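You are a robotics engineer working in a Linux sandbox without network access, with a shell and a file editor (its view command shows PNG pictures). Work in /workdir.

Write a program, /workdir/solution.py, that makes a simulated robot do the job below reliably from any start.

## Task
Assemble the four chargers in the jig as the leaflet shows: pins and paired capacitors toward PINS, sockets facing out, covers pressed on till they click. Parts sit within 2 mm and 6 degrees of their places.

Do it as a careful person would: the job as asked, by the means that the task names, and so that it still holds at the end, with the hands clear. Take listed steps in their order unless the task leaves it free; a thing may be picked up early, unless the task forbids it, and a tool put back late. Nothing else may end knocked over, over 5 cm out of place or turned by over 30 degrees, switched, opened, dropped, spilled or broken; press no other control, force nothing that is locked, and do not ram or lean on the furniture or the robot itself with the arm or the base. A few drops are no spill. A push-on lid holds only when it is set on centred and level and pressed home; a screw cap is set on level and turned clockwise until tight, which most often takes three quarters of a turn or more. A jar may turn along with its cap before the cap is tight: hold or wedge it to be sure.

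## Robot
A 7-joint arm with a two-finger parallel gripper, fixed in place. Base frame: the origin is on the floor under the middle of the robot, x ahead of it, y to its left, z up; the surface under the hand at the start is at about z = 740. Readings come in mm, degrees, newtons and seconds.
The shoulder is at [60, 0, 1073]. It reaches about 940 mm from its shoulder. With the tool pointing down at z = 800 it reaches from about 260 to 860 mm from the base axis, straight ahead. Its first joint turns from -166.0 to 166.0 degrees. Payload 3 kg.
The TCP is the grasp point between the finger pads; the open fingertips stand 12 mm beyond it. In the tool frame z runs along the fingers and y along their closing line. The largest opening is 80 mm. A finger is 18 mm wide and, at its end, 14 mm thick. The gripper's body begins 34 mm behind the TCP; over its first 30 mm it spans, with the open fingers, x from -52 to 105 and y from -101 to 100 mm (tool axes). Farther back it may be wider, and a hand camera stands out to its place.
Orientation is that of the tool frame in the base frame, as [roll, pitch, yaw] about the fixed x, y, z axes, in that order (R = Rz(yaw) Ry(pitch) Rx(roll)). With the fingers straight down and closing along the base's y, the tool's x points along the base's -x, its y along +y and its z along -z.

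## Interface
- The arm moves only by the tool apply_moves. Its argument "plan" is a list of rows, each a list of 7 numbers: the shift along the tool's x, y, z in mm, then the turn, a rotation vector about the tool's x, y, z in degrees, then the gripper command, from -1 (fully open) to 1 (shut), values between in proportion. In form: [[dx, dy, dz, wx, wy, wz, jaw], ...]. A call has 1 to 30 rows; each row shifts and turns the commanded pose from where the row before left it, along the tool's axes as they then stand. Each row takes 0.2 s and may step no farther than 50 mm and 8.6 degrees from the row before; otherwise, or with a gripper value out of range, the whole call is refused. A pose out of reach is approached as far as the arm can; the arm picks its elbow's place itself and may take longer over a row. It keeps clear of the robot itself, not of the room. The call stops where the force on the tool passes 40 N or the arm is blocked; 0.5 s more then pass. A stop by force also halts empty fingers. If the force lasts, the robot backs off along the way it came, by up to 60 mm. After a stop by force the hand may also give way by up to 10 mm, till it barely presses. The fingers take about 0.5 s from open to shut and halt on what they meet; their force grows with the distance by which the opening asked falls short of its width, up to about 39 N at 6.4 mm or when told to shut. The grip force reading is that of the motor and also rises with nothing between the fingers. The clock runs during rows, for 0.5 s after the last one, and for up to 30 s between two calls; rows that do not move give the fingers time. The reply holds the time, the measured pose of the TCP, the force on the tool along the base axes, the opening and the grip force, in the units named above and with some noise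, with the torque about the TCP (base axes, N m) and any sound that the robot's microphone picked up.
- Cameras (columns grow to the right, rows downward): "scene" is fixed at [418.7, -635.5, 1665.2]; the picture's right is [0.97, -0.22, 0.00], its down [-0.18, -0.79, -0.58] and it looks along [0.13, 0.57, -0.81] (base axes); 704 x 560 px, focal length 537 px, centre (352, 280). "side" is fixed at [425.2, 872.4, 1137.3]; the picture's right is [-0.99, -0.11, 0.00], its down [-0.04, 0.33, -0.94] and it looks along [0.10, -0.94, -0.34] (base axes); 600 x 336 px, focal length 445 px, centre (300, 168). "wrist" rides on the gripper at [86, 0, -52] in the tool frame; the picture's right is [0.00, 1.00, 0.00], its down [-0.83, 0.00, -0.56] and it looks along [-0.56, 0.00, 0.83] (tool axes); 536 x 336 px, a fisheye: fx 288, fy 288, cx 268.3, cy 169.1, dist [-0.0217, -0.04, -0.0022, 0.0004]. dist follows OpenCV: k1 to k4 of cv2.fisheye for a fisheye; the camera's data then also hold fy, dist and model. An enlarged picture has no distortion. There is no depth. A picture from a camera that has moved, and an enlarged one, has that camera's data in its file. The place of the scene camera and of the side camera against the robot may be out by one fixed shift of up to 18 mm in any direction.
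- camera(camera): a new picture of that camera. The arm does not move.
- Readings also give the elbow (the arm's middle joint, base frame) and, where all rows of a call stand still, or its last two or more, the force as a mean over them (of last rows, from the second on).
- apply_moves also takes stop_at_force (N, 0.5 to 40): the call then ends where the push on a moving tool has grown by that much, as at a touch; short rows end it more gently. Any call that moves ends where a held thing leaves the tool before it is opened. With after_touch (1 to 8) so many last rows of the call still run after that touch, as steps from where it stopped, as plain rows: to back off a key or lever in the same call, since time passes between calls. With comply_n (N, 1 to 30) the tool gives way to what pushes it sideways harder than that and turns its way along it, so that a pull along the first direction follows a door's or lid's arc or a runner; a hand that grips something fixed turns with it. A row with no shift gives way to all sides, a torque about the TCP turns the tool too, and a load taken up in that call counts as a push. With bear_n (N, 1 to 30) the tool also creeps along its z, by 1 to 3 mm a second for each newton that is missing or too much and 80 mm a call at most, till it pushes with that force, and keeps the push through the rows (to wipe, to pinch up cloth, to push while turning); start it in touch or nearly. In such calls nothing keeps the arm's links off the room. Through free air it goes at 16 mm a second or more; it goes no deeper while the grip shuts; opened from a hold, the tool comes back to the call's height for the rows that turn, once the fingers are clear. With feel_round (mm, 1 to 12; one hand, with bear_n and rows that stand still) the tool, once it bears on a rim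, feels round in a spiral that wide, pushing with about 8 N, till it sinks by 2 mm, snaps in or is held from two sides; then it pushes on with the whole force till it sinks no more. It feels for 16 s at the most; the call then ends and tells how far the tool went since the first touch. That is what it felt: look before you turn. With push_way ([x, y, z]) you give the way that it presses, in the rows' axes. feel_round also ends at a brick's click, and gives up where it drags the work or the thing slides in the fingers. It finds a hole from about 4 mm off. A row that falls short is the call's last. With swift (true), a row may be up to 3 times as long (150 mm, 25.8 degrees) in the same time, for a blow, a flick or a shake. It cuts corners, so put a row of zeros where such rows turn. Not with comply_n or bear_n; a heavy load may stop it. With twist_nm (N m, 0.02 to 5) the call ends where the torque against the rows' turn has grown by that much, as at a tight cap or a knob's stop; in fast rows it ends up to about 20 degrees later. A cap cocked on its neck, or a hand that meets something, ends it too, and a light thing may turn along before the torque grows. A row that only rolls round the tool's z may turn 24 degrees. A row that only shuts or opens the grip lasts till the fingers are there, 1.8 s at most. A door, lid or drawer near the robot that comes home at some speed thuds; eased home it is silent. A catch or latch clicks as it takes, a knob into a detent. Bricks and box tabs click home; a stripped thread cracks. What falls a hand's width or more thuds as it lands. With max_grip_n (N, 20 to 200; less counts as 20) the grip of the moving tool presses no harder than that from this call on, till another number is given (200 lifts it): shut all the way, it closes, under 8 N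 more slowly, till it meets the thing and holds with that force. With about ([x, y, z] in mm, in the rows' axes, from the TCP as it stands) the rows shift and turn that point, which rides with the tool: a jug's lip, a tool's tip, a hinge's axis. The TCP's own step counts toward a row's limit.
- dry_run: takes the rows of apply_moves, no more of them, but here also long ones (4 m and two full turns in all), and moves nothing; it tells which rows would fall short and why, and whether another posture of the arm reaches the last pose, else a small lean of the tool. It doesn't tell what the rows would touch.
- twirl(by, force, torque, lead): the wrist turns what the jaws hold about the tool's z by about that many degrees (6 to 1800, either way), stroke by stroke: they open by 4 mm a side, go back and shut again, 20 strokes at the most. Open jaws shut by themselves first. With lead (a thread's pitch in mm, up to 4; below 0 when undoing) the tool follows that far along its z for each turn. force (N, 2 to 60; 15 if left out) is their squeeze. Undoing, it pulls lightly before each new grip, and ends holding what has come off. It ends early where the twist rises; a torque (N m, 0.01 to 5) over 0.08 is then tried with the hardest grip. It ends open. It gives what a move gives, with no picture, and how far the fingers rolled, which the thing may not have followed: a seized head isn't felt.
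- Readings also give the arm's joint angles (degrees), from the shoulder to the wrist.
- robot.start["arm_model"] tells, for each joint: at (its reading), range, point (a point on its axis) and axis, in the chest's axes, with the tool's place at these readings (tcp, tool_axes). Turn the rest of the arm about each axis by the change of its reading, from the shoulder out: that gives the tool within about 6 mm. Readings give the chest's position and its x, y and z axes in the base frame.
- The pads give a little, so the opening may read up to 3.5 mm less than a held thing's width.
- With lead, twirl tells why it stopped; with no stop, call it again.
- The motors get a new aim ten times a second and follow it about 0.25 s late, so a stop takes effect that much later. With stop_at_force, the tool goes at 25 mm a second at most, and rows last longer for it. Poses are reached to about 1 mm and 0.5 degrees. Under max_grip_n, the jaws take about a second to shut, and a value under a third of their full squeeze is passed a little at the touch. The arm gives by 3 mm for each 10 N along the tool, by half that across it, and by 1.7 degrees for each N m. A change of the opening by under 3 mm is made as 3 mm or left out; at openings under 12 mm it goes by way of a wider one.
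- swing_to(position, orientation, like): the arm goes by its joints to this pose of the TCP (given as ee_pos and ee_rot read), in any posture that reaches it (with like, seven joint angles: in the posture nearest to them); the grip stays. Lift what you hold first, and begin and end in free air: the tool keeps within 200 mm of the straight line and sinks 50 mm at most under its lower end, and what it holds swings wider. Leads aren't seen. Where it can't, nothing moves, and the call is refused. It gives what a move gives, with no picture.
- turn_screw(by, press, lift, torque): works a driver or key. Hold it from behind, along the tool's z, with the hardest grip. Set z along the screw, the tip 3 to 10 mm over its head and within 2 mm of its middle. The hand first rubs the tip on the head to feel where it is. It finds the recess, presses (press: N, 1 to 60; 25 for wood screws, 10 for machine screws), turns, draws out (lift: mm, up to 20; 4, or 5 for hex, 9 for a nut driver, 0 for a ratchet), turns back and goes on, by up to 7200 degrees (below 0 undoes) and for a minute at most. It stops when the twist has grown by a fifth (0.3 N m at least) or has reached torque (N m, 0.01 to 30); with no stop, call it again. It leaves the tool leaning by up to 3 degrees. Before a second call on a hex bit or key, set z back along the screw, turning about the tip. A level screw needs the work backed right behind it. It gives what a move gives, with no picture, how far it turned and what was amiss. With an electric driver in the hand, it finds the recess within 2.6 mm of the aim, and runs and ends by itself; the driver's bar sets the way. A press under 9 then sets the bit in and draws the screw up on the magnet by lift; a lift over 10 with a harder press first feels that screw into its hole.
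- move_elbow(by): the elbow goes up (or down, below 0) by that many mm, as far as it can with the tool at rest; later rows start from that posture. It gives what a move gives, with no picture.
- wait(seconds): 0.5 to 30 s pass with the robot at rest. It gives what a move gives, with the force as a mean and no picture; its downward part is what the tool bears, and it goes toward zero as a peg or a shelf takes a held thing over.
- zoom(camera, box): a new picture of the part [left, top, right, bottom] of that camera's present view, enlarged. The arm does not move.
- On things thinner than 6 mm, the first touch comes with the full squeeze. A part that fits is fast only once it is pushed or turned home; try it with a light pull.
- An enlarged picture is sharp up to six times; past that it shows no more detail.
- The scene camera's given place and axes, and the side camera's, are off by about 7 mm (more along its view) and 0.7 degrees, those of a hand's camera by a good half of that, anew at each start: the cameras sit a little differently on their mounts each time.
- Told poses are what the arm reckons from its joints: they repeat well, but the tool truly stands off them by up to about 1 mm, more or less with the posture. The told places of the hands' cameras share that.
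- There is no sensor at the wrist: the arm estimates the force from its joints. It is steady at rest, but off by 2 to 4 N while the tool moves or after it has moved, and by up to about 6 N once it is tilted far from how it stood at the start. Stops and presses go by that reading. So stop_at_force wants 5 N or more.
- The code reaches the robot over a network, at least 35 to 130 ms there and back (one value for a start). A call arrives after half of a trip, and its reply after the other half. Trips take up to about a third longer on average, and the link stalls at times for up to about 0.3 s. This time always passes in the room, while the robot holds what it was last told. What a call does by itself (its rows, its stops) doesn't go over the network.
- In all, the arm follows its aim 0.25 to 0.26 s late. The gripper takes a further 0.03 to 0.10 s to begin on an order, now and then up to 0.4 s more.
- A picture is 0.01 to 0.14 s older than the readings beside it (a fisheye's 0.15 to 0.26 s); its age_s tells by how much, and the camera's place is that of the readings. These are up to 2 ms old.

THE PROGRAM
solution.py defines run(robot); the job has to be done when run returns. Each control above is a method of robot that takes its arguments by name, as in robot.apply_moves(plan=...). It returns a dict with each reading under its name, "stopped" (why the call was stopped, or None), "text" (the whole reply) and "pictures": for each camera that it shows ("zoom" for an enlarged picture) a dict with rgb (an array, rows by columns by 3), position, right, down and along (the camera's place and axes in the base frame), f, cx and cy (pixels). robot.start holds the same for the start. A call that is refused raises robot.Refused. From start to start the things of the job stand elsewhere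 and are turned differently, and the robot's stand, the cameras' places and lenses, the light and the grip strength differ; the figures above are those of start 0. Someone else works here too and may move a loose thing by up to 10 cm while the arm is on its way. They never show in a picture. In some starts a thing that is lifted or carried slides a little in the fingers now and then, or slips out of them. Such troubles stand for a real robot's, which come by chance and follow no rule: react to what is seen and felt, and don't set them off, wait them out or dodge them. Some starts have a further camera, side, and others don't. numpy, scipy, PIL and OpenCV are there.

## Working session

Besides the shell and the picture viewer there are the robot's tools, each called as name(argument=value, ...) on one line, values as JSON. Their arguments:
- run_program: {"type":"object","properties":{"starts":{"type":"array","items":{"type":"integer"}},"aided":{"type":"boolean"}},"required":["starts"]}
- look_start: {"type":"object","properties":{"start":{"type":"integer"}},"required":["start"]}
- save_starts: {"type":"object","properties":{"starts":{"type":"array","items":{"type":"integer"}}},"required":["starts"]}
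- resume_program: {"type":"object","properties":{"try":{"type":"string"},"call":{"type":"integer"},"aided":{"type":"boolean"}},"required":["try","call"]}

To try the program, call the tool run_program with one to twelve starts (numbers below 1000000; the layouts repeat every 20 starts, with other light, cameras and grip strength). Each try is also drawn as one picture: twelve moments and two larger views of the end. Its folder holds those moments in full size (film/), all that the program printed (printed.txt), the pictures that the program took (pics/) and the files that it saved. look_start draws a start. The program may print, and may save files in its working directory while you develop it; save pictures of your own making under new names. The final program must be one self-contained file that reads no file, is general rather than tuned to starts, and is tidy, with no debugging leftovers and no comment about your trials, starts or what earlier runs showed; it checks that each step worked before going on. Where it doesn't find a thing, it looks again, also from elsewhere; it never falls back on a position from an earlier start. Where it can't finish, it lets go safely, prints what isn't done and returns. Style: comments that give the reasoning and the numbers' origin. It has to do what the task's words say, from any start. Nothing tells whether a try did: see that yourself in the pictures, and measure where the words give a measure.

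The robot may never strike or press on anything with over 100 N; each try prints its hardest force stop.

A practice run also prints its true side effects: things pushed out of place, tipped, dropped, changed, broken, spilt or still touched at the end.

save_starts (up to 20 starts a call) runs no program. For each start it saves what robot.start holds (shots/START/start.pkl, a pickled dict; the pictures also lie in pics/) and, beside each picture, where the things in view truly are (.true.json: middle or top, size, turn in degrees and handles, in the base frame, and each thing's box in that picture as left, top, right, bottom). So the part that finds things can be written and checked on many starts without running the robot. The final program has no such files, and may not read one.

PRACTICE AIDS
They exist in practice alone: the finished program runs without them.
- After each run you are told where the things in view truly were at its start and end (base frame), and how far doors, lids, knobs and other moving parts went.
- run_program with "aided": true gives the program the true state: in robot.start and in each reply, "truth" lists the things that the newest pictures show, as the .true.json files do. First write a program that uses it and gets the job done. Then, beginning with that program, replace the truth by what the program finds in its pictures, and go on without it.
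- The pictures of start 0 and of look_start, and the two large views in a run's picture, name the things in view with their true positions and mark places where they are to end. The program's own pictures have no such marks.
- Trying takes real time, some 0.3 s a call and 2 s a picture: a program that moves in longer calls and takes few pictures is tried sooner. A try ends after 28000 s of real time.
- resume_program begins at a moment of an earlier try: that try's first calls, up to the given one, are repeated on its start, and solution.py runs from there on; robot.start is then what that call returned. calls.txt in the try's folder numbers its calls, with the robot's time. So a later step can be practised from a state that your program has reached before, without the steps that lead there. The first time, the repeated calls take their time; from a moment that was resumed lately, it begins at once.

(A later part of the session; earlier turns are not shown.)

```bash
cd /workdir/dev; cat p1_geom.py p2_models.py p3_fit.py
```

```text
"""Assembles four chargers in their jig."""
import collections
import contextlib
import functools
import itertools
import math

import cv2
import numpy as np
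from numpy.lib.stride_tricks import sliding_window_view
from scipy import fft, ndimage, sparse
from scipy.spatial import ConvexHull
from scipy.spatial.transform import Rotation


# ---------------------------------------------------------------------------
# Poses: 4 x 4 matrices, in mm and degrees
# ---------------------------------------------------------------------------

def turn(vector):
    return Rotation.from_rotvec(vector, degrees=True).as_matrix()


def turn_of(matrix):
    return Rotation.from_matrix(matrix[:3, :3]).as_rotvec(degrees=True)


def pose(place=(0, 0, 0), axes=None):
    out = np.eye(4)
    out[:3, 3] = place
    if axes is not None:
        out[:3, :3] = axes
    return out


def flat(x, y, z, yaw=0.0):
    """The pose of something that lies level."""
    return pose((x, y, z), turn((0, 0, yaw)))


def nudge(change):
    """A pose from three shifts and a rotation vector."""
    return pose(change[:3], turn(change[3:6]))


def inv(frame):
    return pose(-frame[:3, :3].T @ frame[:3, 3], frame[:3, :3].T)


def carry(frame, points):
    return np.asarray(points, float) @ frame[:3, :3].T + frame[:3, 3]


def yaw_of(frame):
    return math.degrees(math.atan2(frame[1, 0], frame[0, 0]))


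def wrap(angle, period=360.0):
    return (angle + period / 2) % period - period / 2


def unit(vectors):
    return vectors / (np.linalg.norm(vectors, axis=-1, keepdims=True) + 1e-12)


def norm(vector):
    return float(np.linalg.norm(vector))


def raised(frame, by):
    return flat(0, 0, by) @ frame


def apart(a, b):
    """The angle between two poses' axes."""
    return math.degrees(math.acos(np.clip(((a[:3, :3] * b[:3, :3]).sum() - 1) / 2, -1, 1)))


def swing(a, b):
    """The shortest turn from one direction to another, as a rotation vector."""
    axis = np.cross(a, b)
    return unit(axis) * math.degrees(math.atan2(norm(axis), np.dot(a, b)))


def directions(step):
    """Unit vectors spread evenly over the sphere, about step degrees apart, from straight up on."""
    count = int(4 * math.pi / math.radians(step) ** 2)
    z, around = 1 - 2 * np.arange(count) / count, np.arange(count) * math.pi * (3 - math.sqrt(5))
    return np.column_stack([np.sqrt(1 - z * z) * np.cos(around), np.sqrt(1 - z * z) * np.sin(around), z])


# ---------------------------------------------------------------------------
# Shapes: every thing is a union of convex solids
# ---------------------------------------------------------------------------

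# Rough RGB of each material. They only tell which way the colour steps across an edge.
BLUE, METAL, ORANGE = (55, 95, 135), (175, 185, 195), (150, 85, 30)
WHITE, BLACK, CARD = (165, 172, 175), (40, 43, 48), (160, 160, 120)
OLIVE, YELLOW, TEAL = (60, 72, 42), (200, 220, 130), (25, 95, 90)
ANY = (np.nan,) * 3


def rect(x0, x1, y0, y1, z):
    return [(x0, y0, z), (x1, y0, z), (x1, y1, z), (x0, y1, z)]


def level(outline, z):
    return [(x, y, z) for x, y in outline]


def loft(tone, *rings):
    """A convex solid through rings with the same number of corners."""
    return tone, np.array(rings, float)


def box(tone, x0, x1, y0, y1, z0, z1):
    return loft(tone, rect(x0, x1, y0, y1, z0), rect(x0, x1, y0, y1, z1))


def circle(a, b, radius):
    return [(a + radius * math.cos(t), b + radius * math.sin(t)) for t in np.arange(12) * math.pi / 6]


def post(tone, x, y, radius, z0, z1):
    return loft(tone, level(circle(x, y, radius), z0), level(circle(x, y, radius), z1))


def rod(tone, outline, x0, x1):
    """An outline in (y, z), drawn out along x."""
    return loft(tone, *[[(x, y, z) for y, z in outline] for x in (x0, x1)])


def mirrored(solids, *axes):
    """The solids together with their mirror images in each of the axes."""
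    for axis in axes:
        solids = solids + [(tone, rings * np.where(np.arange(3) == axis, -1, 1)) for tone, rings in solids]
    return solids


def moved(solids, frame):
    return [(tone, carry(frame, rings)) for tone, rings in solids]


class Shape:
    """Convex solids, with their faces for casting rays and their edges for matching pictures."""

    def __init__(self, solids):
        self.solids = solids
        self.tones = np.array([tone for tone, _ in solids], float)
        self.corners = [rings.reshape(-1, 3) for _, rings in solids]
        faces = [np.unique(ConvexHull(c).equations.round(4), axis=0) for c in self.corners]
        most = max(map(len, faces))
        self.faces = np.array([f[np.arange(most) % len(f)] for f in faces], np.float32)
        self.edges = np.concatenate([self.edges_of(rings) for _, rings in solids])
        every = np.concatenate(self.corners)
        self.low, self.high = every.min(0), every.max(0)
        self.middle = (self.low + self.high) / 2
        self.radius = norm(self.high - self.low) / 2

    @staticmethod
    def edges_of(rings):
        around = np.stack([rings, np.roll(rings, -1, axis=1)], axis=2).reshape(-1, 2, 3)
        along = np.stack([rings[:-1], rings[1:]], axis=2).reshape(-1, 2, 3)
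        return np.concatenate([around, along])

    def samples(self, spacing):
        """Points along the edges, with the edges' directions and the length each point stands for."""
        span = self.edges[:, 1] - self.edges[:, 0]
        length = np.linalg.norm(span, axis=1)
        count = np.where(length > 0.45 * spacing, np.maximum(1, np.round(length / spacing)), 0).astype(int)
        edge = np.repeat(np.arange(len(count)), count)
        share = (np.arange(len(edge)) - np.repeat(np.cumsum(count) - count, count) + 0.5) / count[edge]
        return self.edges[edge, 0] + span[edge] * share[:, None], unit(span[edge]), length[edge] / count[edge]


def skin(solids):
    """Points all over these solids, at most 1 mm apart."""
    points = [np.zeros((0, 3))]
    for _, rings in solids:
        corners = rings.reshape(-1, 3)
        for triangle in corners[ConvexHull(corners).simplices]:
            sides = np.linalg.norm(np.roll(triangle, 1, 0) - np.roll(triangle, 2, 0), axis=1)
            a, b, c = np.roll(triangle, -sides.argmax(), 0)
            s, t = np.meshgrid(*[np.linspace(0, 1, 2 + int(norm(end - a))) for end in (b, c)])
            inside = s + t < 1.001
            points.append(a + np.outer(s[inside], b - a) + np.outer(t[inside], c - a))
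    return np.vstack(points)


def cast(bodies, origin, rays):
    """First hit of each unit ray on a list of (shape, pose): distance, face normal and tone."""
    depth = np.full(len(rays), np.inf)
    normal = np.zeros((len(rays), 3))
    tone = np.full((len(rays), 3), np.nan)
    for shape, frame in bodies:
        start = carry(inv(frame), origin)
        local = (rays @ frame[:3, :3]).astype(np.float32)
        for faces, corners, colour in zip(shape.faces, shape.corners, shape.tones):
            # Only the rays that pass the solid's bounding ball are cut with its faces.
            middle = corners.mean(0)
            reach = np.linalg.norm(corners - middle, axis=1).max()
            near = np.flatnonzero(norm(middle - start) ** 2 - (local @ (middle - start)) ** 2 < reach ** 2 + 1)
            if not len(near):
                continue
            slope = local[near] @ faces[:, :3].T
            cut = -(faces[:, :3] @ start + faces[:, 3]) / np.where(abs(slope) < 1e-9, 1e-9, slope)
            enter = np.where(slope <= -1e-9, cut, -np.inf)
            first = enter.max(1)
            hit = (first < np.where(slope > -1e-9, cut, np.inf).min(1)) & (first > 0) & (first < depth[near])
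            depth[near[hit]] = first[hit]
            normal[near[hit]] = faces[enter[hit].argmax(1), :3] @ frame[:3, :3].T
            tone[near[hit]] = colour
    return depth, normal, tone


# ---------------------------------------------------------------------------
# The parts, the jig and the hand. All sizes were measured in close pictures of the parts.
# A part's frame stands under it, with x toward PINS once it is in its place.
# ---------------------------------------------------------------------------

PLATE = 10.0                                # the jig plate's thickness
NESTS = (108.0, 36.0, -36.0, -108.0)        # y of nests 1 to 4, on a 72 mm pitch
FLOOR, RIM = 2.6, 14.0                      # heights of a shell's floor and of its walls
SLOT = 45.6                                 # the slots for a block's tabs, from a shell's middle
LIP = 4.0                                   # how far a cover's lips reach into the shell
FINGERTIP = 12.0                            # beyond the TCP


def wall_outline(inner):
    """A side wall of a shell or cover from above; the outer corners have a 3 mm radius."""
    return [(-51.9, inner), (51.9, inner), (51.1, 22.1), (49, 22.95), (-49, 22.95), (-51.1, 22.1)]


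def shell_solids(tone):
    wall = loft(tone, level(wall_outline(20.4), 0.6), level(wall_outline(20.4), RIM))
    ribs = [box(tone, 38.7, 43.87, 17.35, 20.5, 1, RIM), box(tone, 47.33, 52, 17.35, 20.5, 1, RIM)]
    return mirrored([wall] + mirrored(ribs, 0), 1) + [box(tone, -52, 52, -20.4, 20.4, 0.2, FLOOR)]


def cover_solids(tone):
    def top(inset, z):
        quarter = np.array([(52 - inset, 20), (51.1 - 0.7 * inset, 22.1 - 0.7 * inset), (49, 22.95 - inset)])
        half = np.vstack([quarter, quarter[::-1] * (-1, 1)])
        return level(np.vstack([half, -half]), z)

    side = [loft(tone, level(wall_outline(20.4), LIP), level(wall_outline(20.4), 12)),
            box(tone, -38, 38, 18.6, 20.2, 0, 12)] + mirrored([box(tone, 47.3, 52, 17.3, 20.5, LIP, 12)], 0)
    return mirrored(side, 1) + [loft(tone, top(0, 11.4), top(0, 13.3), top(0.7, 14))]


def block_solids(tone):
    """What pin and socket blocks share: a body with a tab at each end, bevelled below."""
    body = loft(tone, rect(-6.1, 6.1, -16.2, 16.2, 0), rect(-6.4, 6.4, -17, 17, 1), rect(-6.4, 6.4, -17, 17, 18),
                rect(-6.2, 6.2, -16.4, 16.4, 18.7))
    tabs = loft(tone, rect(-0.8, 0.8, -19.2, 19.2, 0), rect(-1.53, 1.53, -20.08, 20.08, 1),
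                rect(-1.53, 1.53, -20.08, 20.08, 11.35))
    return [body, tabs]


def flat_pin_solids():
    """The pins' sides mirror whatever lies round them, so only their bright top edges are modelled."""
    return block_solids(WHITE) + mirrored([box(METAL, 6, 22.2, 5.6, 7.1, 12.6, 13)], 1)


def round_pin_solids():
    plug = rod(BLACK, [(-17.7, 7), (-12.5, 0.1), (12.5, 0.1), (17.7, 7), (12.5, 14), (-12.5, 14)], 6.3, 24.4)
    pin = [rod(BLACK, circle(9.5, 7, 1.9), 24, 34), rod(ANY, circle(9.5, 7, 2), 34, 42.5)]
    return block_solids(BLACK) + [plug] + mirrored(pin, 1)


TRANSFORMER = flat(-7.85, -3.2, 0, -2.4)    # on the board


def board_solids():
    taper = [(-11, -18.95), (-3, -18.95), (19, -18.4), (38, -18.4), (38, 18.4), (19, 18.4), (-3, 18.95), (-11, 18.95)]
    card = [loft(CARD, level(taper, 1.6), level(taper, 2.9)), box(CARD, -38, -11, -18.95, 18.95, 1.6, 2.9)]
    ears = [box(CARD, x0, x1, -20, 20, 1.6, 2.9) for x0, x1 in ((-38, -35), (-11, -5), (37.3, 38))]
    transformer = [box(BLACK, -10, 9, -8, 8, 2.9, 5.6), box(OLIVE, -7.6, 7.6, -8.9, 8.9, 5.6, 14.4),
                   box(BLACK, -7.3, 7.3, -8.1, 8.1, 14, 16.3), box(YELLOW, -5.3, 5.3, -5.3, 5.3, 16, 17.4)]
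    cans = [post(BLACK, 27.05, -1.76, 4.75, 2.9, 18.2), post(BLACK, 21.0, -12.76, 4.75, 2.9, 18.2),
            post(TEAL, -31.3, 9.77, 4.75, 2.9, 15.8)]
    return card + ears + moved(transformer, TRANSFORMER) + cans


def small_components():
    """The board's chips, disc capacitors and other low parts."""
    return [box(ANY, -37, 37, -18, 18, 2.9, 6.5), box(ANY, -14, 2, -17, -13, 6, 10.5), box(ANY, -33, -25, -2, 2, 6, 10.5),
            box(ANY, 28, 34, -14, -8, 6, 9), post(ANY, 15.5, 9.6, 3, 6, 10.5)]


def jig_solids():
    """The jig, from the plate's top under the middle of the row of nests."""
    bar = rod(ORANGE, [(23.5, 0), (29, 0), (29, 6.8), (25, 6.8), (23.5, 4.8)], 32.05, 57.9)
    end = loft(ORANGE, rect(52.5, 57.9, 18.5, 26, 0), rect(52.5, 57.9, 18.5, 26, 4.8), rect(54, 57.9, 18.5, 26, 6.8))
    nest = mirrored([bar, end], 0, 1) + [box(ORANGE, 53.1, 68.85, -14.85, 14.85, 0, 2.1)]
    return [s for y in NESTS for s in moved(nest, flat(0, y, 0))] + [box(METAL, -69.5, 81.5, -159.3, 159.3, -PLATE, 0)]


def fingers(width):
    """The two fingers at this opening, in the tool frame; above its tip a finger slants outward."""
    y = width / 2
    tip = box(ANY, -10, 10, y + 0.7, y + 15, -10, FINGERTIP + 0.8)
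    shank = loft(ANY, rect(-13, 13, y + 13, y + 30, -36), rect(-10, 10, y + 6, y + 16, -6))
    return Shape(mirrored([tip, shank], 1))


def patch(x0, x1, y0, y1, z, pitch):
    """Points on a rectangle and on its mirror image in y."""
    xs, ys = [np.linspace(a, b, 2 + int((b - a) / pitch)) for a, b in ((x0, x1), (y0, y1))]
    return [(x, side * y, z) for x in xs for y in ys for side in (1, -1)]


# Points on the shut fingers, and on the rest of the hand with its camera, in the tool frame.
FINGERS = np.array([p for z in (FINGERTIP, 5, -3) for p in patch(-9, 9, 0.01, 14, z, 6)] + patch(-11, 11, 9, 23, -18, 12))
HAND = np.array(patch(-27, 27, 9, 101, -34, 18) + patch(-34, 34, 9, 101, -60, 30) + patch(-54, -30, 9, 30, -48, 25)
                + patch(72, 112, 0, 16, -40, 20) + patch(40, 112, 0, 16, -75, 25) + patch(-55, 55, 25, 55, -110, 55))


def finger_points(opening):
    """FINGERS at an opening, or at each of an array of openings."""
    return FINGERS + np.multiply.outer(np.divide(opening, 2), np.sign(FINGERS) * (0, 1, 0))


def hand_pose(place, heading, pitch=0.0, roll=0.0):
    """The tool pointing down, its camera looking toward heading; pitch > 0 lifts the camera."""
    return pose(place, turn((0, 0, heading)) @ np.diag([-1.0, 1, -1]) @ turn((roll, 0, 0)) @ turn((0, pitch, 0)))


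# Where a part is held to be put in, the jaws shutting along its y: the middle of the grip, its
# width, and the heights of the fingertips and of the top of what they hold.
Handle = collections.namedtuple("Handle", "x y width tips top")

UP = np.array([0.0, 0.0, 1.0])


class Kind:
    """A kind of part.

    seat: its pose in the shell; entry: how far over that it first meets it. clutter: solids that
    are in the fingers' way but neither serve as a grip nor show as edges.
    """

    def __init__(self, name, role, solids, seat, entry, handle, clutter=()):
        self.name, self.role, self.shape = name, role, Shape(solids)
        self.seat, self.entry, self.handle = seat, entry, handle
        self.skin, self.clutter = skin(solids), skin(clutter)
        self.either_way = role in ("shell", "cover")
        # Blocks can tumble when they fall; the flat parts at most come to lean on something.
        self.tumbles = role in ("pins", "socket")
        # Which of its directions is up in each way that it can be laid down: upright, or on a flat face.
        self.rests = np.array([UP, (1, 0, 0), (-1, 0, 0)][:{"pins": 2, "socket": 3}.get(role, 1)])
        # Against the table's blue, white parts are 1.05 times as bright or more, black ones under 0.8.
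        self.brightness = {WHITE: (0.85, 9), BLACK: (0, 1.05), CARD: (0, 9)}[solids[0][0]]


# Boards and blocks end up between the shell's walls, so they are held by what stays above the rim:
# 14 - 2.6 = 11.4 mm over their feet, and 0.5 mm to spare.
DEPTH = RIM - FLOOR
BY_ENDS = Handle(0, 0, 34, DEPTH + 0.5, 18.7)
BY_TRANSFORMER = Handle(*TRANSFORMER[:2, 3], 17.8, DEPTH + 0.5, 17.4)
TONES = {"white": WHITE, "black": BLACK}
SHELLS = {colour: Kind(colour + " shell", "shell", shell_solids(tone), np.eye(4), 6.8, Handle(0, 0, 46, 3, RIM))
          for colour, tone in TONES.items()}
BOARDS = dict.fromkeys(TONES, Kind("board", "board", board_solids(), flat(0, 0, FLOOR), DEPTH - 1.6, BY_TRANSFORMER,
                                   small_components()))
PINS = {"white": Kind("flat pin block", "pins", flat_pin_solids(), flat(SLOT, 0, FLOOR), DEPTH, BY_ENDS,
                      mirrored([box(ANY, 6, 22.2, 5.6, 7.1, 6.5, 13)], 1)),
        "black": Kind("round pin block", "pins", round_pin_solids(), flat(SLOT, 0, FLOOR), DEPTH, BY_ENDS)}
SOCKETS = {colour: Kind(colour + " socket block", "socket", block_solids(tone), flat(-SLOT, 0, FLOOR), DEPTH, BY_ENDS)
           for colour, tone in TONES.items()}
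# A cover's lips pass the tops of the blocks, 21.3 mm up, 11.3 mm before it is home.
COVERS = {colour: Kind(colour + " cover", "cover", cover_solids(tone), flat(0, 0, RIM - LIP), 11.3,
                       Handle(0, 0, 46, LIP + 1.5, RIM)) for colour, tone in TONES.items()}
JIG = Shape(jig_solids())

# The leaflet: white chargers with flat pins in nests 1 and 2, black ones with round pins in 3 and 4;
# steps 2 to 6 put in all shells, then all boards, pin blocks, socket blocks and covers.
COLOURS = ("white", "white", "black", "black")
STEPS = (SHELLS, BOARDS, PINS, SOCKETS, COVERS)


class Part:
    def __init__(self, kind, frame):
        self.kind, self.frame = kind, frame

    @property
    def body(self):
        return self.kind.shape, self.frame

    @property
    def middle(self):
        return carry(self.frame, self.kind.shape.middle)


# ---------------------------------------------------------------------------
# Pictures, and fitting a shape's edges to them
# ---------------------------------------------------------------------------

class View:
    """An enlarged (so undistorted) picture with the pose of its camera."""

    def __init__(self, picture, mount, hand):
        self.rgb = np.ascontiguousarray(picture["rgb"])
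        self.hand = hand                                                  # the fingers, which hide things
        self.f = picture["f"]
        self.centre = np.array([picture["cx"], picture["cy"]]) - 0.5      # as an array index
        u, _, v = np.linalg.svd(np.column_stack([picture[k] for k in ("right", "down", "along")]))
        self.told = pose(picture["position"], u @ v)
        self.frame = self.told @ mount
        self.soft = cv2.GaussianBlur(self.rgb.astype(np.float32), (0, 0), 0.8)

    @property
    def place(self):
        return self.frame[:3, 3]

    def project(self, points):
        local = carry(inv(self.frame), points)
        return self.centre + self.f * local[..., :2] / np.maximum(local[..., 2:], 1e-3)

    def rays(self, pixels):
        xy = (np.asarray(pixels, float) - self.centre) / self.f
        return unit(np.concatenate([xy, np.ones_like(xy[..., :1])], axis=-1) @ self.frame[:3, :3].T)

    def on_level(self, pixels, z):
        rays = self.rays(pixels)
        return self.place + rays * (z - self.place[2]) / np.minimum(rays[..., 2:], -1e-3)

    def holds(self, pixels, margin=2):
        size = np.array(self.rgb.shape[1::-1])
        return ((pixels > margin) & (pixels < size - 1 - margin)).all(axis=-1)

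    def pick(self, image, pixels):
        """The image's values at a two-dimensional array of pixels."""
        return cv2.remap(image, pixels.astype(np.float32), None, cv2.INTER_LINEAR, borderMode=cv2.BORDER_REPLICATE)

    def grain(self, point):
        """Millimetres to a pixel at this point."""
        return carry(inv(self.frame), point)[2] / self.f


def visible_edges(eye, points, along, bodies, ground):
    """Which of these edge points show from the eye, the direction across each, and its colour step.

    Rays just left and right of a point tell whether it is hidden, and whether depth, slope or
    material changes there at all.
    """
    sight = points - eye
    distance = np.linalg.norm(sight, axis=1)
    across = np.cross(along, sight / distance[:, None])
    oblique = np.linalg.norm(across, axis=1) > 0.3
    across = unit(across)
    (d0, n0, t0), (d1, n1, t1) = [cast(bodies, eye, unit(sight + s * across)) for s in (-0.08, 0.08)]
    t0[np.isinf(d0)], t1[np.isinf(d1)] = ground, ground
    d0, d1 = np.minimum(d0, 1e4), np.minimum(d1, 1e4)
    step = np.nan_to_num(t1 - t0)
    coloured = np.linalg.norm(step, axis=1) > 45
    real = coloured | (abs(d0 - d1) > 1.5) | ((n0 * n1).sum(1) < 0.8)
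    return oblique & real & (abs(np.minimum(d0, d1) - distance) < 0.6), across, unit(step) * coloured[:, None]


class Edges:
    """For each visible edge point of a shape, the strongest colour steps found across it."""

    def __init__(self, view, shape, frame, others, ground, reach):
        self.view = view
        self.grain = grain = view.grain(carry(frame, shape.middle))
        self.spacing = max(1.5, 7 * grain)
        points, along, length = shape.samples(self.spacing)
        points, along = carry(frame, points), along @ frame[:3, :3].T
        inside = view.holds(view.project(points), 4)
        points, along, length = points[inside], along[inside], length[inside]
        shown, across, step = visible_edges(view.place, points, along, [(shape, frame), view.hand, *others], ground)
        points, along, length, step = points[shown], along[shown], length[shown], step[shown]
        self.points, self.across = points, across[shown]
        self.offset, self.strength = np.zeros((2, len(points), 4))
        if not len(points):
            return
        pace = 0.7 * grain
        offsets = np.arange(-int(reach / pace) - 3, int(reach / pace) + 4) * pace
        line = self.points[:, None] + offsets[:, None] * self.across[:, None]
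        sideways = (along * length[:, None])[:, None]
        profile = np.mean([view.pick(view.soft, view.project(line + s * sideways))
                           for s in (-0.36, -0.18, 0, 0.18, 0.36)], axis=0)
        slope = np.gradient(profile, axis=1) / 0.7
        signed = np.maximum(0, np.einsum("nkc,nc->nk", slope, step))
        rise = np.where(step.any(1)[:, None], signed, np.linalg.norm(slope, axis=2))
        before, here, after = rise[:, :-2], rise[:, 1:-1], rise[:, 2:]
        # Steps between dark faces are small, so each is weighed against the brightness around it.
        peaks = np.where((here > before) & (here >= after), here, 0) * 8 / np.sqrt(profile[:, 1:-1].mean(2) + 4)
        exact = offsets[1:-1] + pace * (after - before) / (2 * np.maximum(2 * here - before - after, 1e-6))
        best = np.argsort(-peaks, axis=1)[:, :4]
        height = np.take_along_axis(peaks, best, 1)
        self.offset = np.where(height > 0, np.take_along_axis(exact, best, 1), 0)
        # Steps under about 4 levels a pixel may be grain or soft shadow; faint neighbours of a strong
        # step count for less.
        self.strength = height ** 2 / (height ** 2 + 16) * np.sqrt(height / (height[:, :1] + 1e-6))

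    def slopes(self, frame):
        """How far each point moves across its edge for each of the six changes of nudge() to frame."""
        arm = np.cross(self.points - frame[:3, 3], self.across) * math.pi / 180
        return np.hstack([self.across @ frame[:3, :3], arm @ frame[:3, :3]])


SCATTER = np.random.default_rng(0).normal(size=(1500, 6))


def agreement(miss, strength, width):
    return strength * np.exp(-0.5 * (miss / width) ** 2)


def settle(slopes, offset, strength, change, prior, spread, widths):
    """Least squares on the nearest steps, with an ever narrower tolerance and a pull to the prior."""
    rows = np.arange(len(slopes))
    for width in widths:
        score = agreement(offset - (slopes @ change)[:, None], strength, width)
        nearest = score.argmax(1)
        # Neighbouring points share their errors, so each counts as if it were 0.5 mm off.
        weight = score[rows, nearest] / 0.5 ** 2
        normal = slopes.T @ (slopes * weight[:, None]) + np.diag(1 / spread ** 2)
        change = np.linalg.solve(normal, slopes.T @ (weight * offset[rows, nearest]) + prior / spread ** 2)
    return change


# support: the share of the expected edges that the pictures show. evidence: the length of those found
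# less that of those missed, which lets a shape with more edges win over a plainer one that also fits.
Match = collections.namedtuple("Match", "frame support evidence")

SEEN = 0.42         # a shape at its true pose has 0.5 to 0.9 support, at a wrong one under 0.4


def fit(views, shape, frame, spread, others=(), ground=ANY, pivot=None):
    """The pose near frame at which the shape's edges lie best on the pictures' edges.

    spread: how far off frame may be, along and about the axes of pivot, or else its own.
    """
    spread = np.array(spread, float)
    first = pivot = frame if pivot is None else pivot
    riding = inv(pivot) @ frame
    lever = np.r_[1, 1, 1, np.full(3, math.radians(1) * shape.radius * 0.7)]
    for stage in range(3):
        reach = min(7.0, 1.0 + 1.6 * norm(spread * lever)) if stage == 0 else 1.3
        found = [Edges(view, shape, frame, others, ground, reach) for view in views]
        slopes = np.concatenate([e.slopes(pivot) for e in found])
        if len(slopes) < 12:
            return Match(frame, 0.0, 0.0)
        offset = np.concatenate([e.offset for e in found])
        strength = np.concatenate([e.strength for e in found])
        fine = max(0.15, 0.8 * min(e.grain for e in found))
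        back = inv(pivot) @ first
        prior = np.r_[back[:3, 3], turn_of(back)]
        starts, width = np.zeros((1, 6)), 2.5 * fine
        if stage == 0:
            # Many starts keep the fit off the wrong one of two parallel edges.
            width = max(width, 0.3 * (spread * lever).max())
            some = slice(None, None, 1 + len(slopes) // 250)
            miss = offset[some][None] - (SCATTER * spread @ slopes[some].T)[..., None]
            ranks = np.argsort(-agreement(miss, strength[some], width).max(2).sum(1))
            starts = np.vstack([starts, SCATTER[ranks[:10]] * spread])
        ends = [settle(slopes, offset, strength, s, prior, spread, np.geomspace(width, fine, 8)) for s in starts]
        scores = [agreement(offset - (slopes @ e)[:, None], strength, 2 * fine).max(1).mean() for e in ends]
        change, support = ends[int(np.argmax(scores))], max(scores)
        pivot = pivot @ nudge(change)
        frame = pivot @ riding
    length = sum(len(e.points) * e.spacing for e in found) / len(views)
    return Match(frame, float(support), float((support - 0.43) * length))
```

```bash
cd /workdir/dev; cat p4_arm.py p5_calib.py p6_survey.py
```

```text
# ---------------------------------------------------------------------------
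# The arm
# ---------------------------------------------------------------------------

class Trouble(Exception):
    """A step went wrong."""


def told_pose(reply):
    return pose(reply["ee_pos"], Rotation.from_euler("xyz", reply["ee_rot"], degrees=True).as_matrix())


def backed(tool, by):
    """The tool drawn back along its fingers."""
    return tool @ flat(0, 0, -by)


class Arm:
    """Moves the tool through poses in the base frame, and takes pictures with its camera."""

    def __init__(self, robot):
        self.robot = robot
        self.reply = robot.start
        self.tool = told_pose(self.reply)       # as measured
        self.aim = self.tool                    # as commanded
        self.came_from = self.tool              # before the last call
        self.opening = 80.0
        self.lens = robot.start["pictures"]["wrist"]
        axes = np.column_stack([self.lens[k] for k in ("right", "down", "along")])
        self.eye = inv(self.tool) @ pose(self.lens["position"], axes)
        self.mount = np.eye(4)                  # the camera's true pose against its told one
        self.shoulder = np.add(robot.start["chest position"], robot.start["arm_model"]["point"][1])
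        self.sounds = ""
        self.bumped = False                     # whether it has met something where it expected free air

    @property
    def width(self):
        return self.reply["width"]

    def bearing(self, place):
        return math.degrees(math.atan2(place[1] - self.shoulder[1], place[0] - self.shoulder[0]))

    def split(self, frame):
        """A tool pose as bearing, distance and height from the shoulder, then lean and heading from there.

        The last joint lets the heading run from 119 degrees right of the arm's bearing to 209 left
        of it. Counting it within that range makes every turn go the way that the joint allows.
        """
        bearing = self.bearing(frame[:3, 3])
        local = flat(0, 0, 0, -bearing) @ pose(-self.shoulder) @ frame
        lean = swing(-UP, local[:3, 2])
        heading = 45 + wrap(yaw_of(turn(-lean) @ local[:3, :3]) + 180 - 45)
        return np.array([bearing, local[0, 3], local[2, 3], lean[0], lean[1], heading])

    def join(self, numbers):
        bearing, distance, height, sideways, inward, heading = numbers
        return (flat(*self.shoulder, bearing) @ pose((distance, 0, height), turn((sideways, inward, 0)))
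                @ hand_pose((0, 0, 0), heading))

    def path(self, start, end, step):
        """Poses from start to end, in an arc round the robot and at most 7.5 degrees apart."""
        a, b = self.split(start), self.split(end)
        change = b - a
        length = norm((math.radians(change[0]) * max(a[1], b[1]), change[1], change[2]))
        count = max(1, math.ceil(max(length / step, (norm(change[3:5]) + abs(change[5] + change[0])) / 7.5)))
        return [self.join(a + change * k / count) for k in range(1, count + 1)]

    def wrist(self, frame):
        """The wrist's centre: by the arm's model 207 mm behind the TCP and 88 mm off the tool's axis."""
        axis = frame[:3, 2]
        flange = frame[:3, 3] - 207 * axis
        inward = self.shoulder - flange
        return flange + 88 * unit(inward - (inward @ axis) * axis)

    def strain(self, frame):
        """A price for how near a tool pose is to what the arm cannot do; from 100 on it cannot.

        Upper arm and forearm are 327 and 393 mm long, and the forearm's axis dips 12 degrees under its chord.
        """
        axis, wrist = frame[:3, 2], self.wrist(frame) - self.shoulder
        stretch = norm(wrist)
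        corner = math.acos(np.clip((393 ** 2 + stretch ** 2 - 327 ** 2) / (2 * 393 * stretch), -1, 1))
        dip = -math.asin(wrist[2] / stretch) + corner + math.radians(12)
        forearm = np.r_[unit(wrist[:2]) * math.cos(dip), -math.sin(dip)]
        # With the tool in line with the forearm the wrist loses an axis.
        bend = math.degrees(math.acos(np.clip(forearm @ axis, -1, 1)))
        heading = self.split(frame)[5]
        return (np.interp(stretch, (200, 235, 695, 708, 714, 718), (100, 0, 0, 4, 14, 100))
                + np.interp(bend, (0, 8, 16, 25), (40, 14, 3, 0))
                + np.interp(heading, (-119, -112, -95, 185, 202, 209), (100, 8, 0, 0, 8, 100)))

    def note(self, reply):
        self.reply, self.came_from, self.tool = reply, self.tool, told_pose(reply)
        self.sounds += str(reply.get("heard", ""))

    def move(self, *targets, step=40.0, opening=None, rest=0, **options):
        """Goes through the targets and stays for rest rows. Tells whether it got there unstopped."""
        if opening is not None:
            self.opening = opening
        poses = [self.aim]
        for target in targets:
            poses += self.path(poses[-1], target, step)
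        poses += [poses[-1]] * rest
        for first in range(1, len(poses), 30):
            rows = []
            for goal in poses[first:first + 30]:
                # The robot rounds each row, so what is rounded off here is made up in the next.
                change = inv(self.aim) @ goal
                row = np.r_[change[:3, 3].round(1), turn_of(change).round(2)]
                self.aim = self.aim @ nudge(row)
                rows.append(row.tolist() + [1 - self.opening / 40])
            self.note(self.robot.apply_moves(plan=rows, **options))
            if self.reply["stopped"] or "out of reach" in self.reply["text"]:
                self.aim = self.tool
                return False
        return True

    def go(self, *targets, **options):
        """A move through free air, where nothing should stop it."""
        if not self.move(*targets, **options):
            self.bumped |= "force" in str(self.reply["stopped"])
            raise Trouble("the arm was stopped: %s" % (self.reply["stopped"] or "out of reach"))
        # Friction accounts for 1 mm between aim and tool; more than that is a slip in the reckoning.
        if norm(self.tool[:3, 3] - self.aim[:3, 3]) > 2 or apart(self.aim, self.tool) > 0.8:
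            self.aim = self.tool

    def set_opening(self, opening):
        self.move(opening=opening, rest=3)

    def steer(self, home, way, heights):
        """Comes in to way(home, height) for these heights, and gives the aim that brings the tool to home itself.

        Friction in the joints leaves the tool up to 1 mm off its aim. Taking out 0.6 of that at each
        height closes in on the line without hunting round it.
        """
        aim = home
        for height in heights:
            self.go(way(aim, height), step=15, rest=1)
            shift = way(home, height)[:3, 3] - self.tool[:3, 3]
            twist = turn_of(home @ inv(self.tool))
            aim = pose(aim[:3, 3] + 0.6 * shift * (abs(shift) > 0.2), turn(0.6 * twist * (abs(twist) > 0.15)) @ aim[:3, :3])
        return aim

    def viewing(self, point, heading, pitch, distance):
        """The tool's pose at which the camera looks straight at the point from this distance."""
        camera = hand_pose((0, 0, 0), heading, pitch) @ self.eye
        return hand_pose(point - camera[:3, 3] - distance * camera[:3, 2], heading, pitch)

    def lookout(self, bearing, distance, z, heading, pitch):
        """The tool's pose with the camera at this place round the shoulder; heading counts from the bearing."""
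        return self.viewing(carry(flat(*self.shoulder[:2], z, bearing), (distance, 0, 0)), bearing + heading, pitch, 0)

    def fisheye(self, points):
        """Where points fall in the hand camera's plain picture."""
        local = carry(inv(self.tool @ self.eye @ self.mount), points)
        angle = np.arctan2(np.linalg.norm(local[:, :2], axis=1), local[:, 2])
        bent = angle * (1 + sum(k * angle ** (2 * n + 2) for n, k in enumerate(self.lens["dist"])))
        return (self.lens["cx"], self.lens["cy"]) + unit(local[:, :2]) * bent[:, None] * self.lens["f"]

    def look(self, points):
        """An enlarged picture of the part of the hand camera's view that holds these points."""
        pixels = self.fisheye(np.asarray(points, float))
        size = np.array(self.lens["rgb"].shape[1::-1])
        low = np.clip(pixels.min(0), 0, size - 60)
        return self.zoom(*low, *np.clip(pixels.max(0), low + 60, size))

    def zoom(self, *corners):
        reply = self.robot.zoom(camera="wrist", box=[int(v) for v in corners])
        return View(reply["pictures"]["zoom"], self.mount, (fingers(self.width), self.tool))


def box_round(shape, frame, margin):
    low, high = shape.low - (margin, margin, 0), shape.high + (margin, margin, 0)
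    return carry(frame, list(itertools.product(*zip(low, high))))


def sighting(view, jig):
    """The jig as one view has it. The camera may sit 10 mm off, which is 20 between opposite views."""
    best = Match(jig, 0.0, 0.0)
    for x, y in sorted(itertools.product((0, -8, 8, -16, 16), repeat=2), key=norm):
        if best.support < 0.75:
            match = fit([view], JIG, jig @ flat(x, y, 0), (4, 4, 4, 0.4, 0.4, 0.6), (), BLUE)
            best = max(best, match, key=lambda m: m.support)
    return best.frame


def reconcile(views, jig):
    """Shifts the jig, and the camera on its mount, so that the views roughly agree on where the jig is."""
    sightings = [sighting(view, jig) for view in views]
    # The last rows keep the mount's shift small where the views leave it open, as along the vertical.
    terms = [np.hstack([np.eye(3), -view.told[:3, :3]]) for view in views] + [0.2 * np.eye(6)[3:]]
    shifts = np.linalg.lstsq(np.vstack(terms), np.r_[np.ravel([s[:3, 3] for s in sightings]), 0, 0, 0], rcond=None)[0]
    for view in views:
        view.frame = view.told @ pose(shifts[3:])
    return flat(*shifts[:3], yaw_of(jig) + np.mean([yaw_of(inv(jig) @ s) for s in sightings]))


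def calibrate(views, jig, rise):
    """Finds the jig's pose and the camera's seat on its mount from views of the jig from all round.

    rise: how far off the jig's height may be.
    """
    mount = inv(views[0].told) @ views[0].frame
    for reach in (4.0, 2.5, 1.2, 1.2):
        found = [Edges(view, JIG, jig, (), BLUE, reach) for view in views]
        # Unknowns: the jig, the mount, and a small shift per view for the arm's own error.
        slopes = [np.hstack([e.slopes(jig), -e.slopes(e.view.frame)]
                            + [e.slopes(jig)[:, [0, 1, 5]] * (e is other) for other in found]) for e in found]
        spread = np.r_[5, 5, rise, 1e-4, 1e-4, 2, 4, 4, 4, 0.5, 0.5, 0.5, np.tile((0.1, 0.1, 0.04), len(views))]
        prior = np.zeros(len(spread))
        prior[6:12] = -np.r_[mount[:3, 3], turn_of(mount)]
        change = settle(np.concatenate(slopes), np.concatenate([e.offset for e in found]),
                        np.concatenate([e.strength for e in found]), np.zeros(len(spread)), prior, spread,
                        np.geomspace(reach / 2, reach / 5, 6))
        jig, mount = jig @ nudge(change[:6]), mount @ nudge(change[6:12])
        for view in views:
            view.frame = view.told @ mount
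    return jig, mount, float(np.mean([agreement(e.offset, e.strength, 0.7).max(1).mean() for e in found]))


# ---------------------------------------------------------------------------
# Finding things on the table
# ---------------------------------------------------------------------------

class Sheet:
    """A level grid of square cells round a frame: columns along its x, rows along its y."""

    def __init__(self, frame, low, high, cell):
        self.frame, self.cell = frame @ flat(*low, 0), cell
        self.size = tuple(int((b - a) / cell) + 1 for a, b in zip(low, high))

    def blank(self, value=0.0):
        return np.full(self.size[::-1], value, np.float32)

    def cells(self, points):
        return carry(inv(self.frame), points)[..., :2] / self.cell

    def place(self, cell):
        return carry(self.frame, (cell[0] * self.cell, cell[1] * self.cell, 0))

    def plan(self, *bodies):
        """The outline from above of each solid of these bodies, in cells."""
        return [self.cells(carry(frame, corners)) for shape, frame in bodies for corners in shape.corners]

    def lay(self, view, image, height=0.0):
        """An image of the view as it falls on the grid at this height over it, and 0 where it ends."""
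        lens = np.array([[view.f, 0, view.centre[0]], [0, view.f, view.centre[1]], [0, 0, 1]])
        plane = (inv(view.frame) @ raised(self.frame, height))[:3, [0, 1, 3]] * (self.cell, self.cell, 1)
        return cv2.warpPerspective(image, lens @ plane, self.size, flags=cv2.INTER_LINEAR | cv2.WARP_INVERSE_MAP)


def paint(image, outlines, value=1.0):
    """Fills the convex hull of each set of pixels."""
    for pixels in filter(len, outlines):
        cv2.fillConvexPoly(image, cv2.convexHull(np.round(pixels * 16).astype(np.int32)), value, shift=4)
    return image


def spot_jig(view, level_z):
    """Where the pattern of the jig's orange guides matches a wide view best, and how well (-1 to 1)."""
    redness = (view.soft[..., 0] - view.soft[..., 2]) / (view.soft.sum(2) + 30)
    small = Sheet(np.eye(4), (-81, -171), (93, 171), 3.0)
    pattern = small.blank(-0.6)
    paint(pattern, [small.cells(JIG.corners[-1])], 0.0)
    paint(pattern, [small.cells(corners) for corners in JIG.corners[:-1]], 1.0)
    pattern = cv2.GaussianBlur(pattern, (0, 0), 1)
    best = (-1.0, None)
    middle = view.on_level(np.array(view.rgb.shape[1::-1]) / 2, level_z)
    for yaw in range(0, 360, 2):
        sheet = Sheet(flat(*middle, yaw), (-540, -540), (540, 540), 3.0)
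        laid = cv2.GaussianBlur(sheet.lay(view, redness, 3), (0, 0), 1)
        laid[::2] += 0.02                   # faint stripes, or the match would be undefined on blank ground
        _, score, _, corner = cv2.minMaxLoc(cv2.matchTemplate(laid, pattern, cv2.TM_CCOEFF_NORMED))
        if score > best[0]:
            best = score, flat(*sheet.place(corner), yaw) @ inv(small.frame)
    return best


def table_colour(views, jig):
    """The middling colour of a band round the jig, most of which is bare table."""
    band = carry(jig, [(x, y, -PLATE) for x in range(-160, 171, 10) for y in range(-250, 251, 10)
                       if abs(x) > 100 or abs(y) > 180])
    pixels = [view.project(band) for view in views]
    return np.median(np.vstack([v.pick(v.soft, p[None])[0][v.holds(p)] for v, p in zip(views, pixels)]), axis=0)


# Images of 0 and 1: not hidden by the fingers; covered by a thing; bare table; white; the pink pad.
Masks = collections.namedtuple("Masks", "seen thing bare white pink")


def masks(view, table):
    """Sorts a view's pixels by their colour against the table's, which takes out the light and the camera."""
    red, green, blue = np.moveaxis(view.soft / table, 2, 0).astype(np.float32) + 1e-3
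    warmth = red / blue
    # White, black and card are all greyer than the blue table, by 1.5 and more. Upright black faces
    # mirror its blue, but are half as bright as the table beside them, while shadows are soft.
    plain = ((abs(warmth - 1) < 0.2) & (blue > 0.4)).astype(np.float32)
    beside = cv2.blur(plain * blue, (61, 61)) / (cv2.blur(plain, (61, 61)) + 1e-3)
    thing = ((warmth > 1.3) | (blue < 0.65 * beside) | (blue < 0.25)).astype(np.uint8)
    gaps, _ = ndimage.label(thing == 0)
    thing[np.bincount(gaps.ravel())[gaps] < 400] = 1            # blue ports and capacitors
    # Of the pale things, white has 1.45 times as much red as green and the pad 1.9 times.
    pale = (warmth > 1.5) & (warmth < 3) & (blue > 0.7)
    shape, tool = view.hand
    seen = paint(np.ones_like(plain), [view.project(carry(tool, np.vstack(shape.corners)))], 0.0)
    seen = cv2.erode(seen, np.ones((9, 9)))
    return Masks(seen, seen * thing, seen * (1 - thing) * (warmth > 0.75),
                 seen * pale * (red < 1.67 * green), seen * pale * (red > 1.67 * green))


def likely_places(sheet, covered, shape, rest):
    """Poses at which the shape's plan is covered and a band round it is bare, each with its score."""
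    reach = 2 * int(shape.radius / 2 + 5)
    small = Sheet(np.eye(4), (-reach, -reach), (reach, reach), sheet.cell)
    plan = paint(small.blank(), small.plan((shape, rest @ pose(-shape.middle))))
    centred = pose(-small.place(ndimage.center_of_mass(plan)[::-1]) - carry(rest, shape.middle) * (1, 1, 0)) @ rest
    size = [fft.next_fast_len(n + len(plan)) for n in covered.shape]
    spectrum = fft.rfft2(covered, size)
    best, turned = sheet.blank(-1), sheet.blank()
    for yaw in range(0, 360, 6):
        plan = paint(small.blank(), small.plan((shape, flat(0, 0, 0, yaw) @ centred)))
        band = cv2.dilate(plan, np.ones((7, 7))) - cv2.dilate(plan, np.ones((3, 3)))
        score = fft.irfft2(spectrum * fft.rfft2((plan / plan.sum() - band / band.sum())[::-1, ::-1], size), size)
        score = score[len(plan) // 2:, len(plan) // 2:][:len(best), :best.shape[1]]
        turned[score > best] = yaw
        best = np.maximum(best, score)
    places = []
    while best.max() > 0.55:
        _, score, _, cell = cv2.minMaxLoc(best)
        places.append((score, flat(*sheet.place(cell), yaw_of(sheet.frame) + turned[cell[::-1]]), centred))
        cv2.circle(best, cell, int(0.4 * reach), -1, -1)
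    return places


def best_views(views, point, count):
    """The closest views that show the point with room round it and clear of the fingers."""
    def shows(view):
        fingertips = view.project(carry(view.hand[1], (0, 0, FINGERTIP)))
        pixel = view.project(point)
        return view.holds(pixel, 30) and (abs(pixel[0] - fingertips[0]) > 80 or pixel[1] < fingertips[1] - 50)

    return sorted(filter(shows, views), key=lambda view: norm(view.place - point))[:count]


def port_outward(views, frame):
    """Above 0 if a socket block at this pose shows its blue port toward -x and its gold strips toward +x."""
    total = 0.0
    for view, face in itertools.product(views, (-1, 1)):
        facing = face * unit(carry(inv(frame), view.place))[0]
        if facing > 0.25:
            # On the face: the port's tongue, the two strips, and plain plastic.
            spots = [[(-2, 10), (2, 10), (0, 9), (0, 10.5)], [(-8, 5), (8, 5), (-8, 9), (8, 9)],
                     [(-13, 8), (13, 8), (-13, 5), (13, 5)]]
            colours = view.pick(view.soft, view.project(carry(frame, np.insert(spots, 0, 0, axis=2) + (6.4 * face, 0, 0))))
            tongue, strips, plain = ((colours[..., 2] - colours[..., 0]) / (colours.sum(2) + 20)).mean(1)
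            total -= face * facing * (tongue + strips - 2 * plain)
    return total


def right_way_round(kind, views, frame):
    """Edges do not tell a socket block's two faces apart, but their colours do."""
    return frame @ flat(0, 0, 0, 180) if kind.role == "socket" and port_outward(views, frame) < 0 else frame


class Survey:
    """What views from all round tell about the table: its parts, its bare places, and all else on it."""

    def __init__(self, views, jig, wanted):
        self.views, self.table = views, table_colour(views, jig)
        # The sheet covers what the arm can reach on the jig's side.
        self.sheet = sheet = Sheet(jig @ flat(0, 0, -PLATE), (-330, -700), (480, 700), 2.0)
        self.masks = Masks(*zip(*[masks(view, self.table) for view in views]))
        self.count = self.votes(self.masks.seen, 3) + 1e-3
        # A cell is covered if nearly all views agree; beside a thing, some see the table.
        self.covered = np.clip((self.votes(self.masks.thing, 3) / self.count - 0.6) / 0.3, 0, 1)
        self.parts = self.recognise(collections.Counter(wanted))
        known = cv2.dilate(paint(sheet.blank(), sheet.plan((JIG, jig), *[p.body for p in self.parts])), np.ones((11, 11)))
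        self.top = np.maximum(known, self.votes(self.masks.bare, 0)) > 0.5          # where there is table
        # What no view shows counts as taken, but for the strip at the robot's own foot.
        unseen = (self.count < 0.5) & (np.arange(sheet.size[0]) * sheet.cell > 150)
        other = (self.covered > 0.5) & (known == 0) | unseen
        self.fixtures = self.heights(cv2.morphologyEx(other.astype(np.float32), cv2.MORPH_OPEN, np.ones((3, 3))))

    def strays(self, kind):
        """The places of small things that were not recognised, those nearest in size to this kind first."""
        patches, _ = ndimage.label(self.fixtures > 0)
        size = np.prod((kind.shape.high - kind.shape.low)[:2]) / self.sheet.cell ** 2
        misfits = abs(np.log(np.bincount(patches.ravel())[1:] / size))
        return [self.sheet.place(np.argwhere(patches == n + 1).mean(0)[::-1]) for n in np.argsort(misfits) if misfits[n] < 1.5]

    def explain(self, part):
        """Takes a part that was found later out of the things that stand in the way."""
        plan = cv2.dilate(paint(self.sheet.blank(), self.sheet.plan(part.body)), np.ones((17, 17)))
        patches, _ = ndimage.label(self.fixtures > 0)
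        within = np.bincount(patches.ravel(), plan.ravel()) > 0.8 * np.bincount(patches.ravel())
        self.fixtures[within[patches]] = 0

    def votes(self, images, height):
        return sum(self.sheet.lay(view, image, height) for view, image in zip(self.views, images))

    def heights(self, footprints):
        """How high the things that are not parts may stand."""
        # Each reaches at most to where some view looks past it onto the table or the low pad, and
        # none but the leaflet is taller than the bins' 120 mm.
        clear = [cv2.erode(seen - thing + pink * thing, np.ones((5, 5))) for seen, thing, _, _, pink in zip(*self.masks)]
        heights = self.sheet.blank(124)
        for height in (110, 80, 60, 45, 30, 18):
            heights[self.votes(clear, height) > 0.9] = height
        # The pad's tallest component stands 40 mm high.
        heights[paint(self.sheet.blank(), [self.largest(self.masks.pink, footprints)]) * heights > 45] = 45
        # The leaflet leans back from its foot, rising 1.22 mm for each mm.
        paper = cv2.dilate(paint(self.sheet.blank(), [self.largest(self.masks.white, footprints)]), np.ones((9, 1)))
        rows = paper.any(1)
        foot = ndimage.minimum_filter1d(np.where(rows, paper.argmax(1), paper.shape[1]), 31)
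        behind = (np.arange(paper.shape[1]) - foot[:, None]) * self.sheet.cell
        heights = np.where(rows[:, None] & (behind > -6), 1.25 * (behind + 6), heights).astype(np.float32)
        # At their sides, the bins' rims overhang their feet by 9 mm.
        heights *= footprints
        return np.maximum(heights, cv2.dilate(heights * (heights == 124), np.ones((9, 3))))

    def largest(self, images, footprints):
        """The cells of the largest patch that most views show in this colour, if it is over 10 cm square."""
        patches, _ = ndimage.label((self.votes(images, 3) / self.count > 0.5) * footprints)
        sizes = np.bincount(patches.ravel(), footprints.ravel() * (patches.ravel() > 0))
        return np.argwhere((patches == sizes.argmax()) & (sizes.max() > 2500))[:, ::-1]

    def recognise(self, wanted):
        """Tries each kind wherever its plan matches, and keeps those that the edges bear out best."""
        sheet = self.sheet
        blues = [seen * view.soft[..., 2] / np.float32(self.table[2]) for view, seen in zip(self.views, self.masks.seen)]
        brightness = cv2.blur(self.votes(blues, 12) / (self.votes(self.masks.seen, 12) + 1e-3), (5, 5))
        guesses = [(kind, *place) for kind in wanted for place in likely_places(sheet, self.covered, kind.shape, np.eye(4))]
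        tried = []
        for kind, score, spot, centred in guesses:
            rival = max(s for _, s, other, _ in guesses if norm(other[:2, 3] - spot[:2, 3]) < 20)
            column, row = np.round(sheet.cells(spot[:3, 3])).astype(int)
            near = best_views(self.views, spot[:3, 3], 4)
            if near and score > rival - 0.2 and kind.brightness[0] < brightness[row, column] < kind.brightness[1]:
                for flip in (0, 180) if kind.role in ("board", "pins") else (0,):
                    match = fit(near, kind.shape, spot @ flat(0, 0, 0, flip) @ centred, (2, 2, 1, 0.01, 0.01, 3), (), BLUE)
                    if match.support > 0.45:
                        # A plan that matches 0.1 better is worth 20 mm of edges.
                        tried.append((match.evidence + 200 * score, kind, right_way_round(kind, near, match.frame)))
        parts, taken = [], sheet.blank()
        for _, kind, frame in sorted(tried, key=lambda t: -t[0]):
            plan = paint(sheet.blank(), sheet.plan((kind.shape, frame)))
            if wanted[kind] and (plan * taken).sum() < 0.2 * plan.sum():
                parts.append(Part(kind, frame))
                wanted[kind] -= 1
                taken += plan
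        return parts
```

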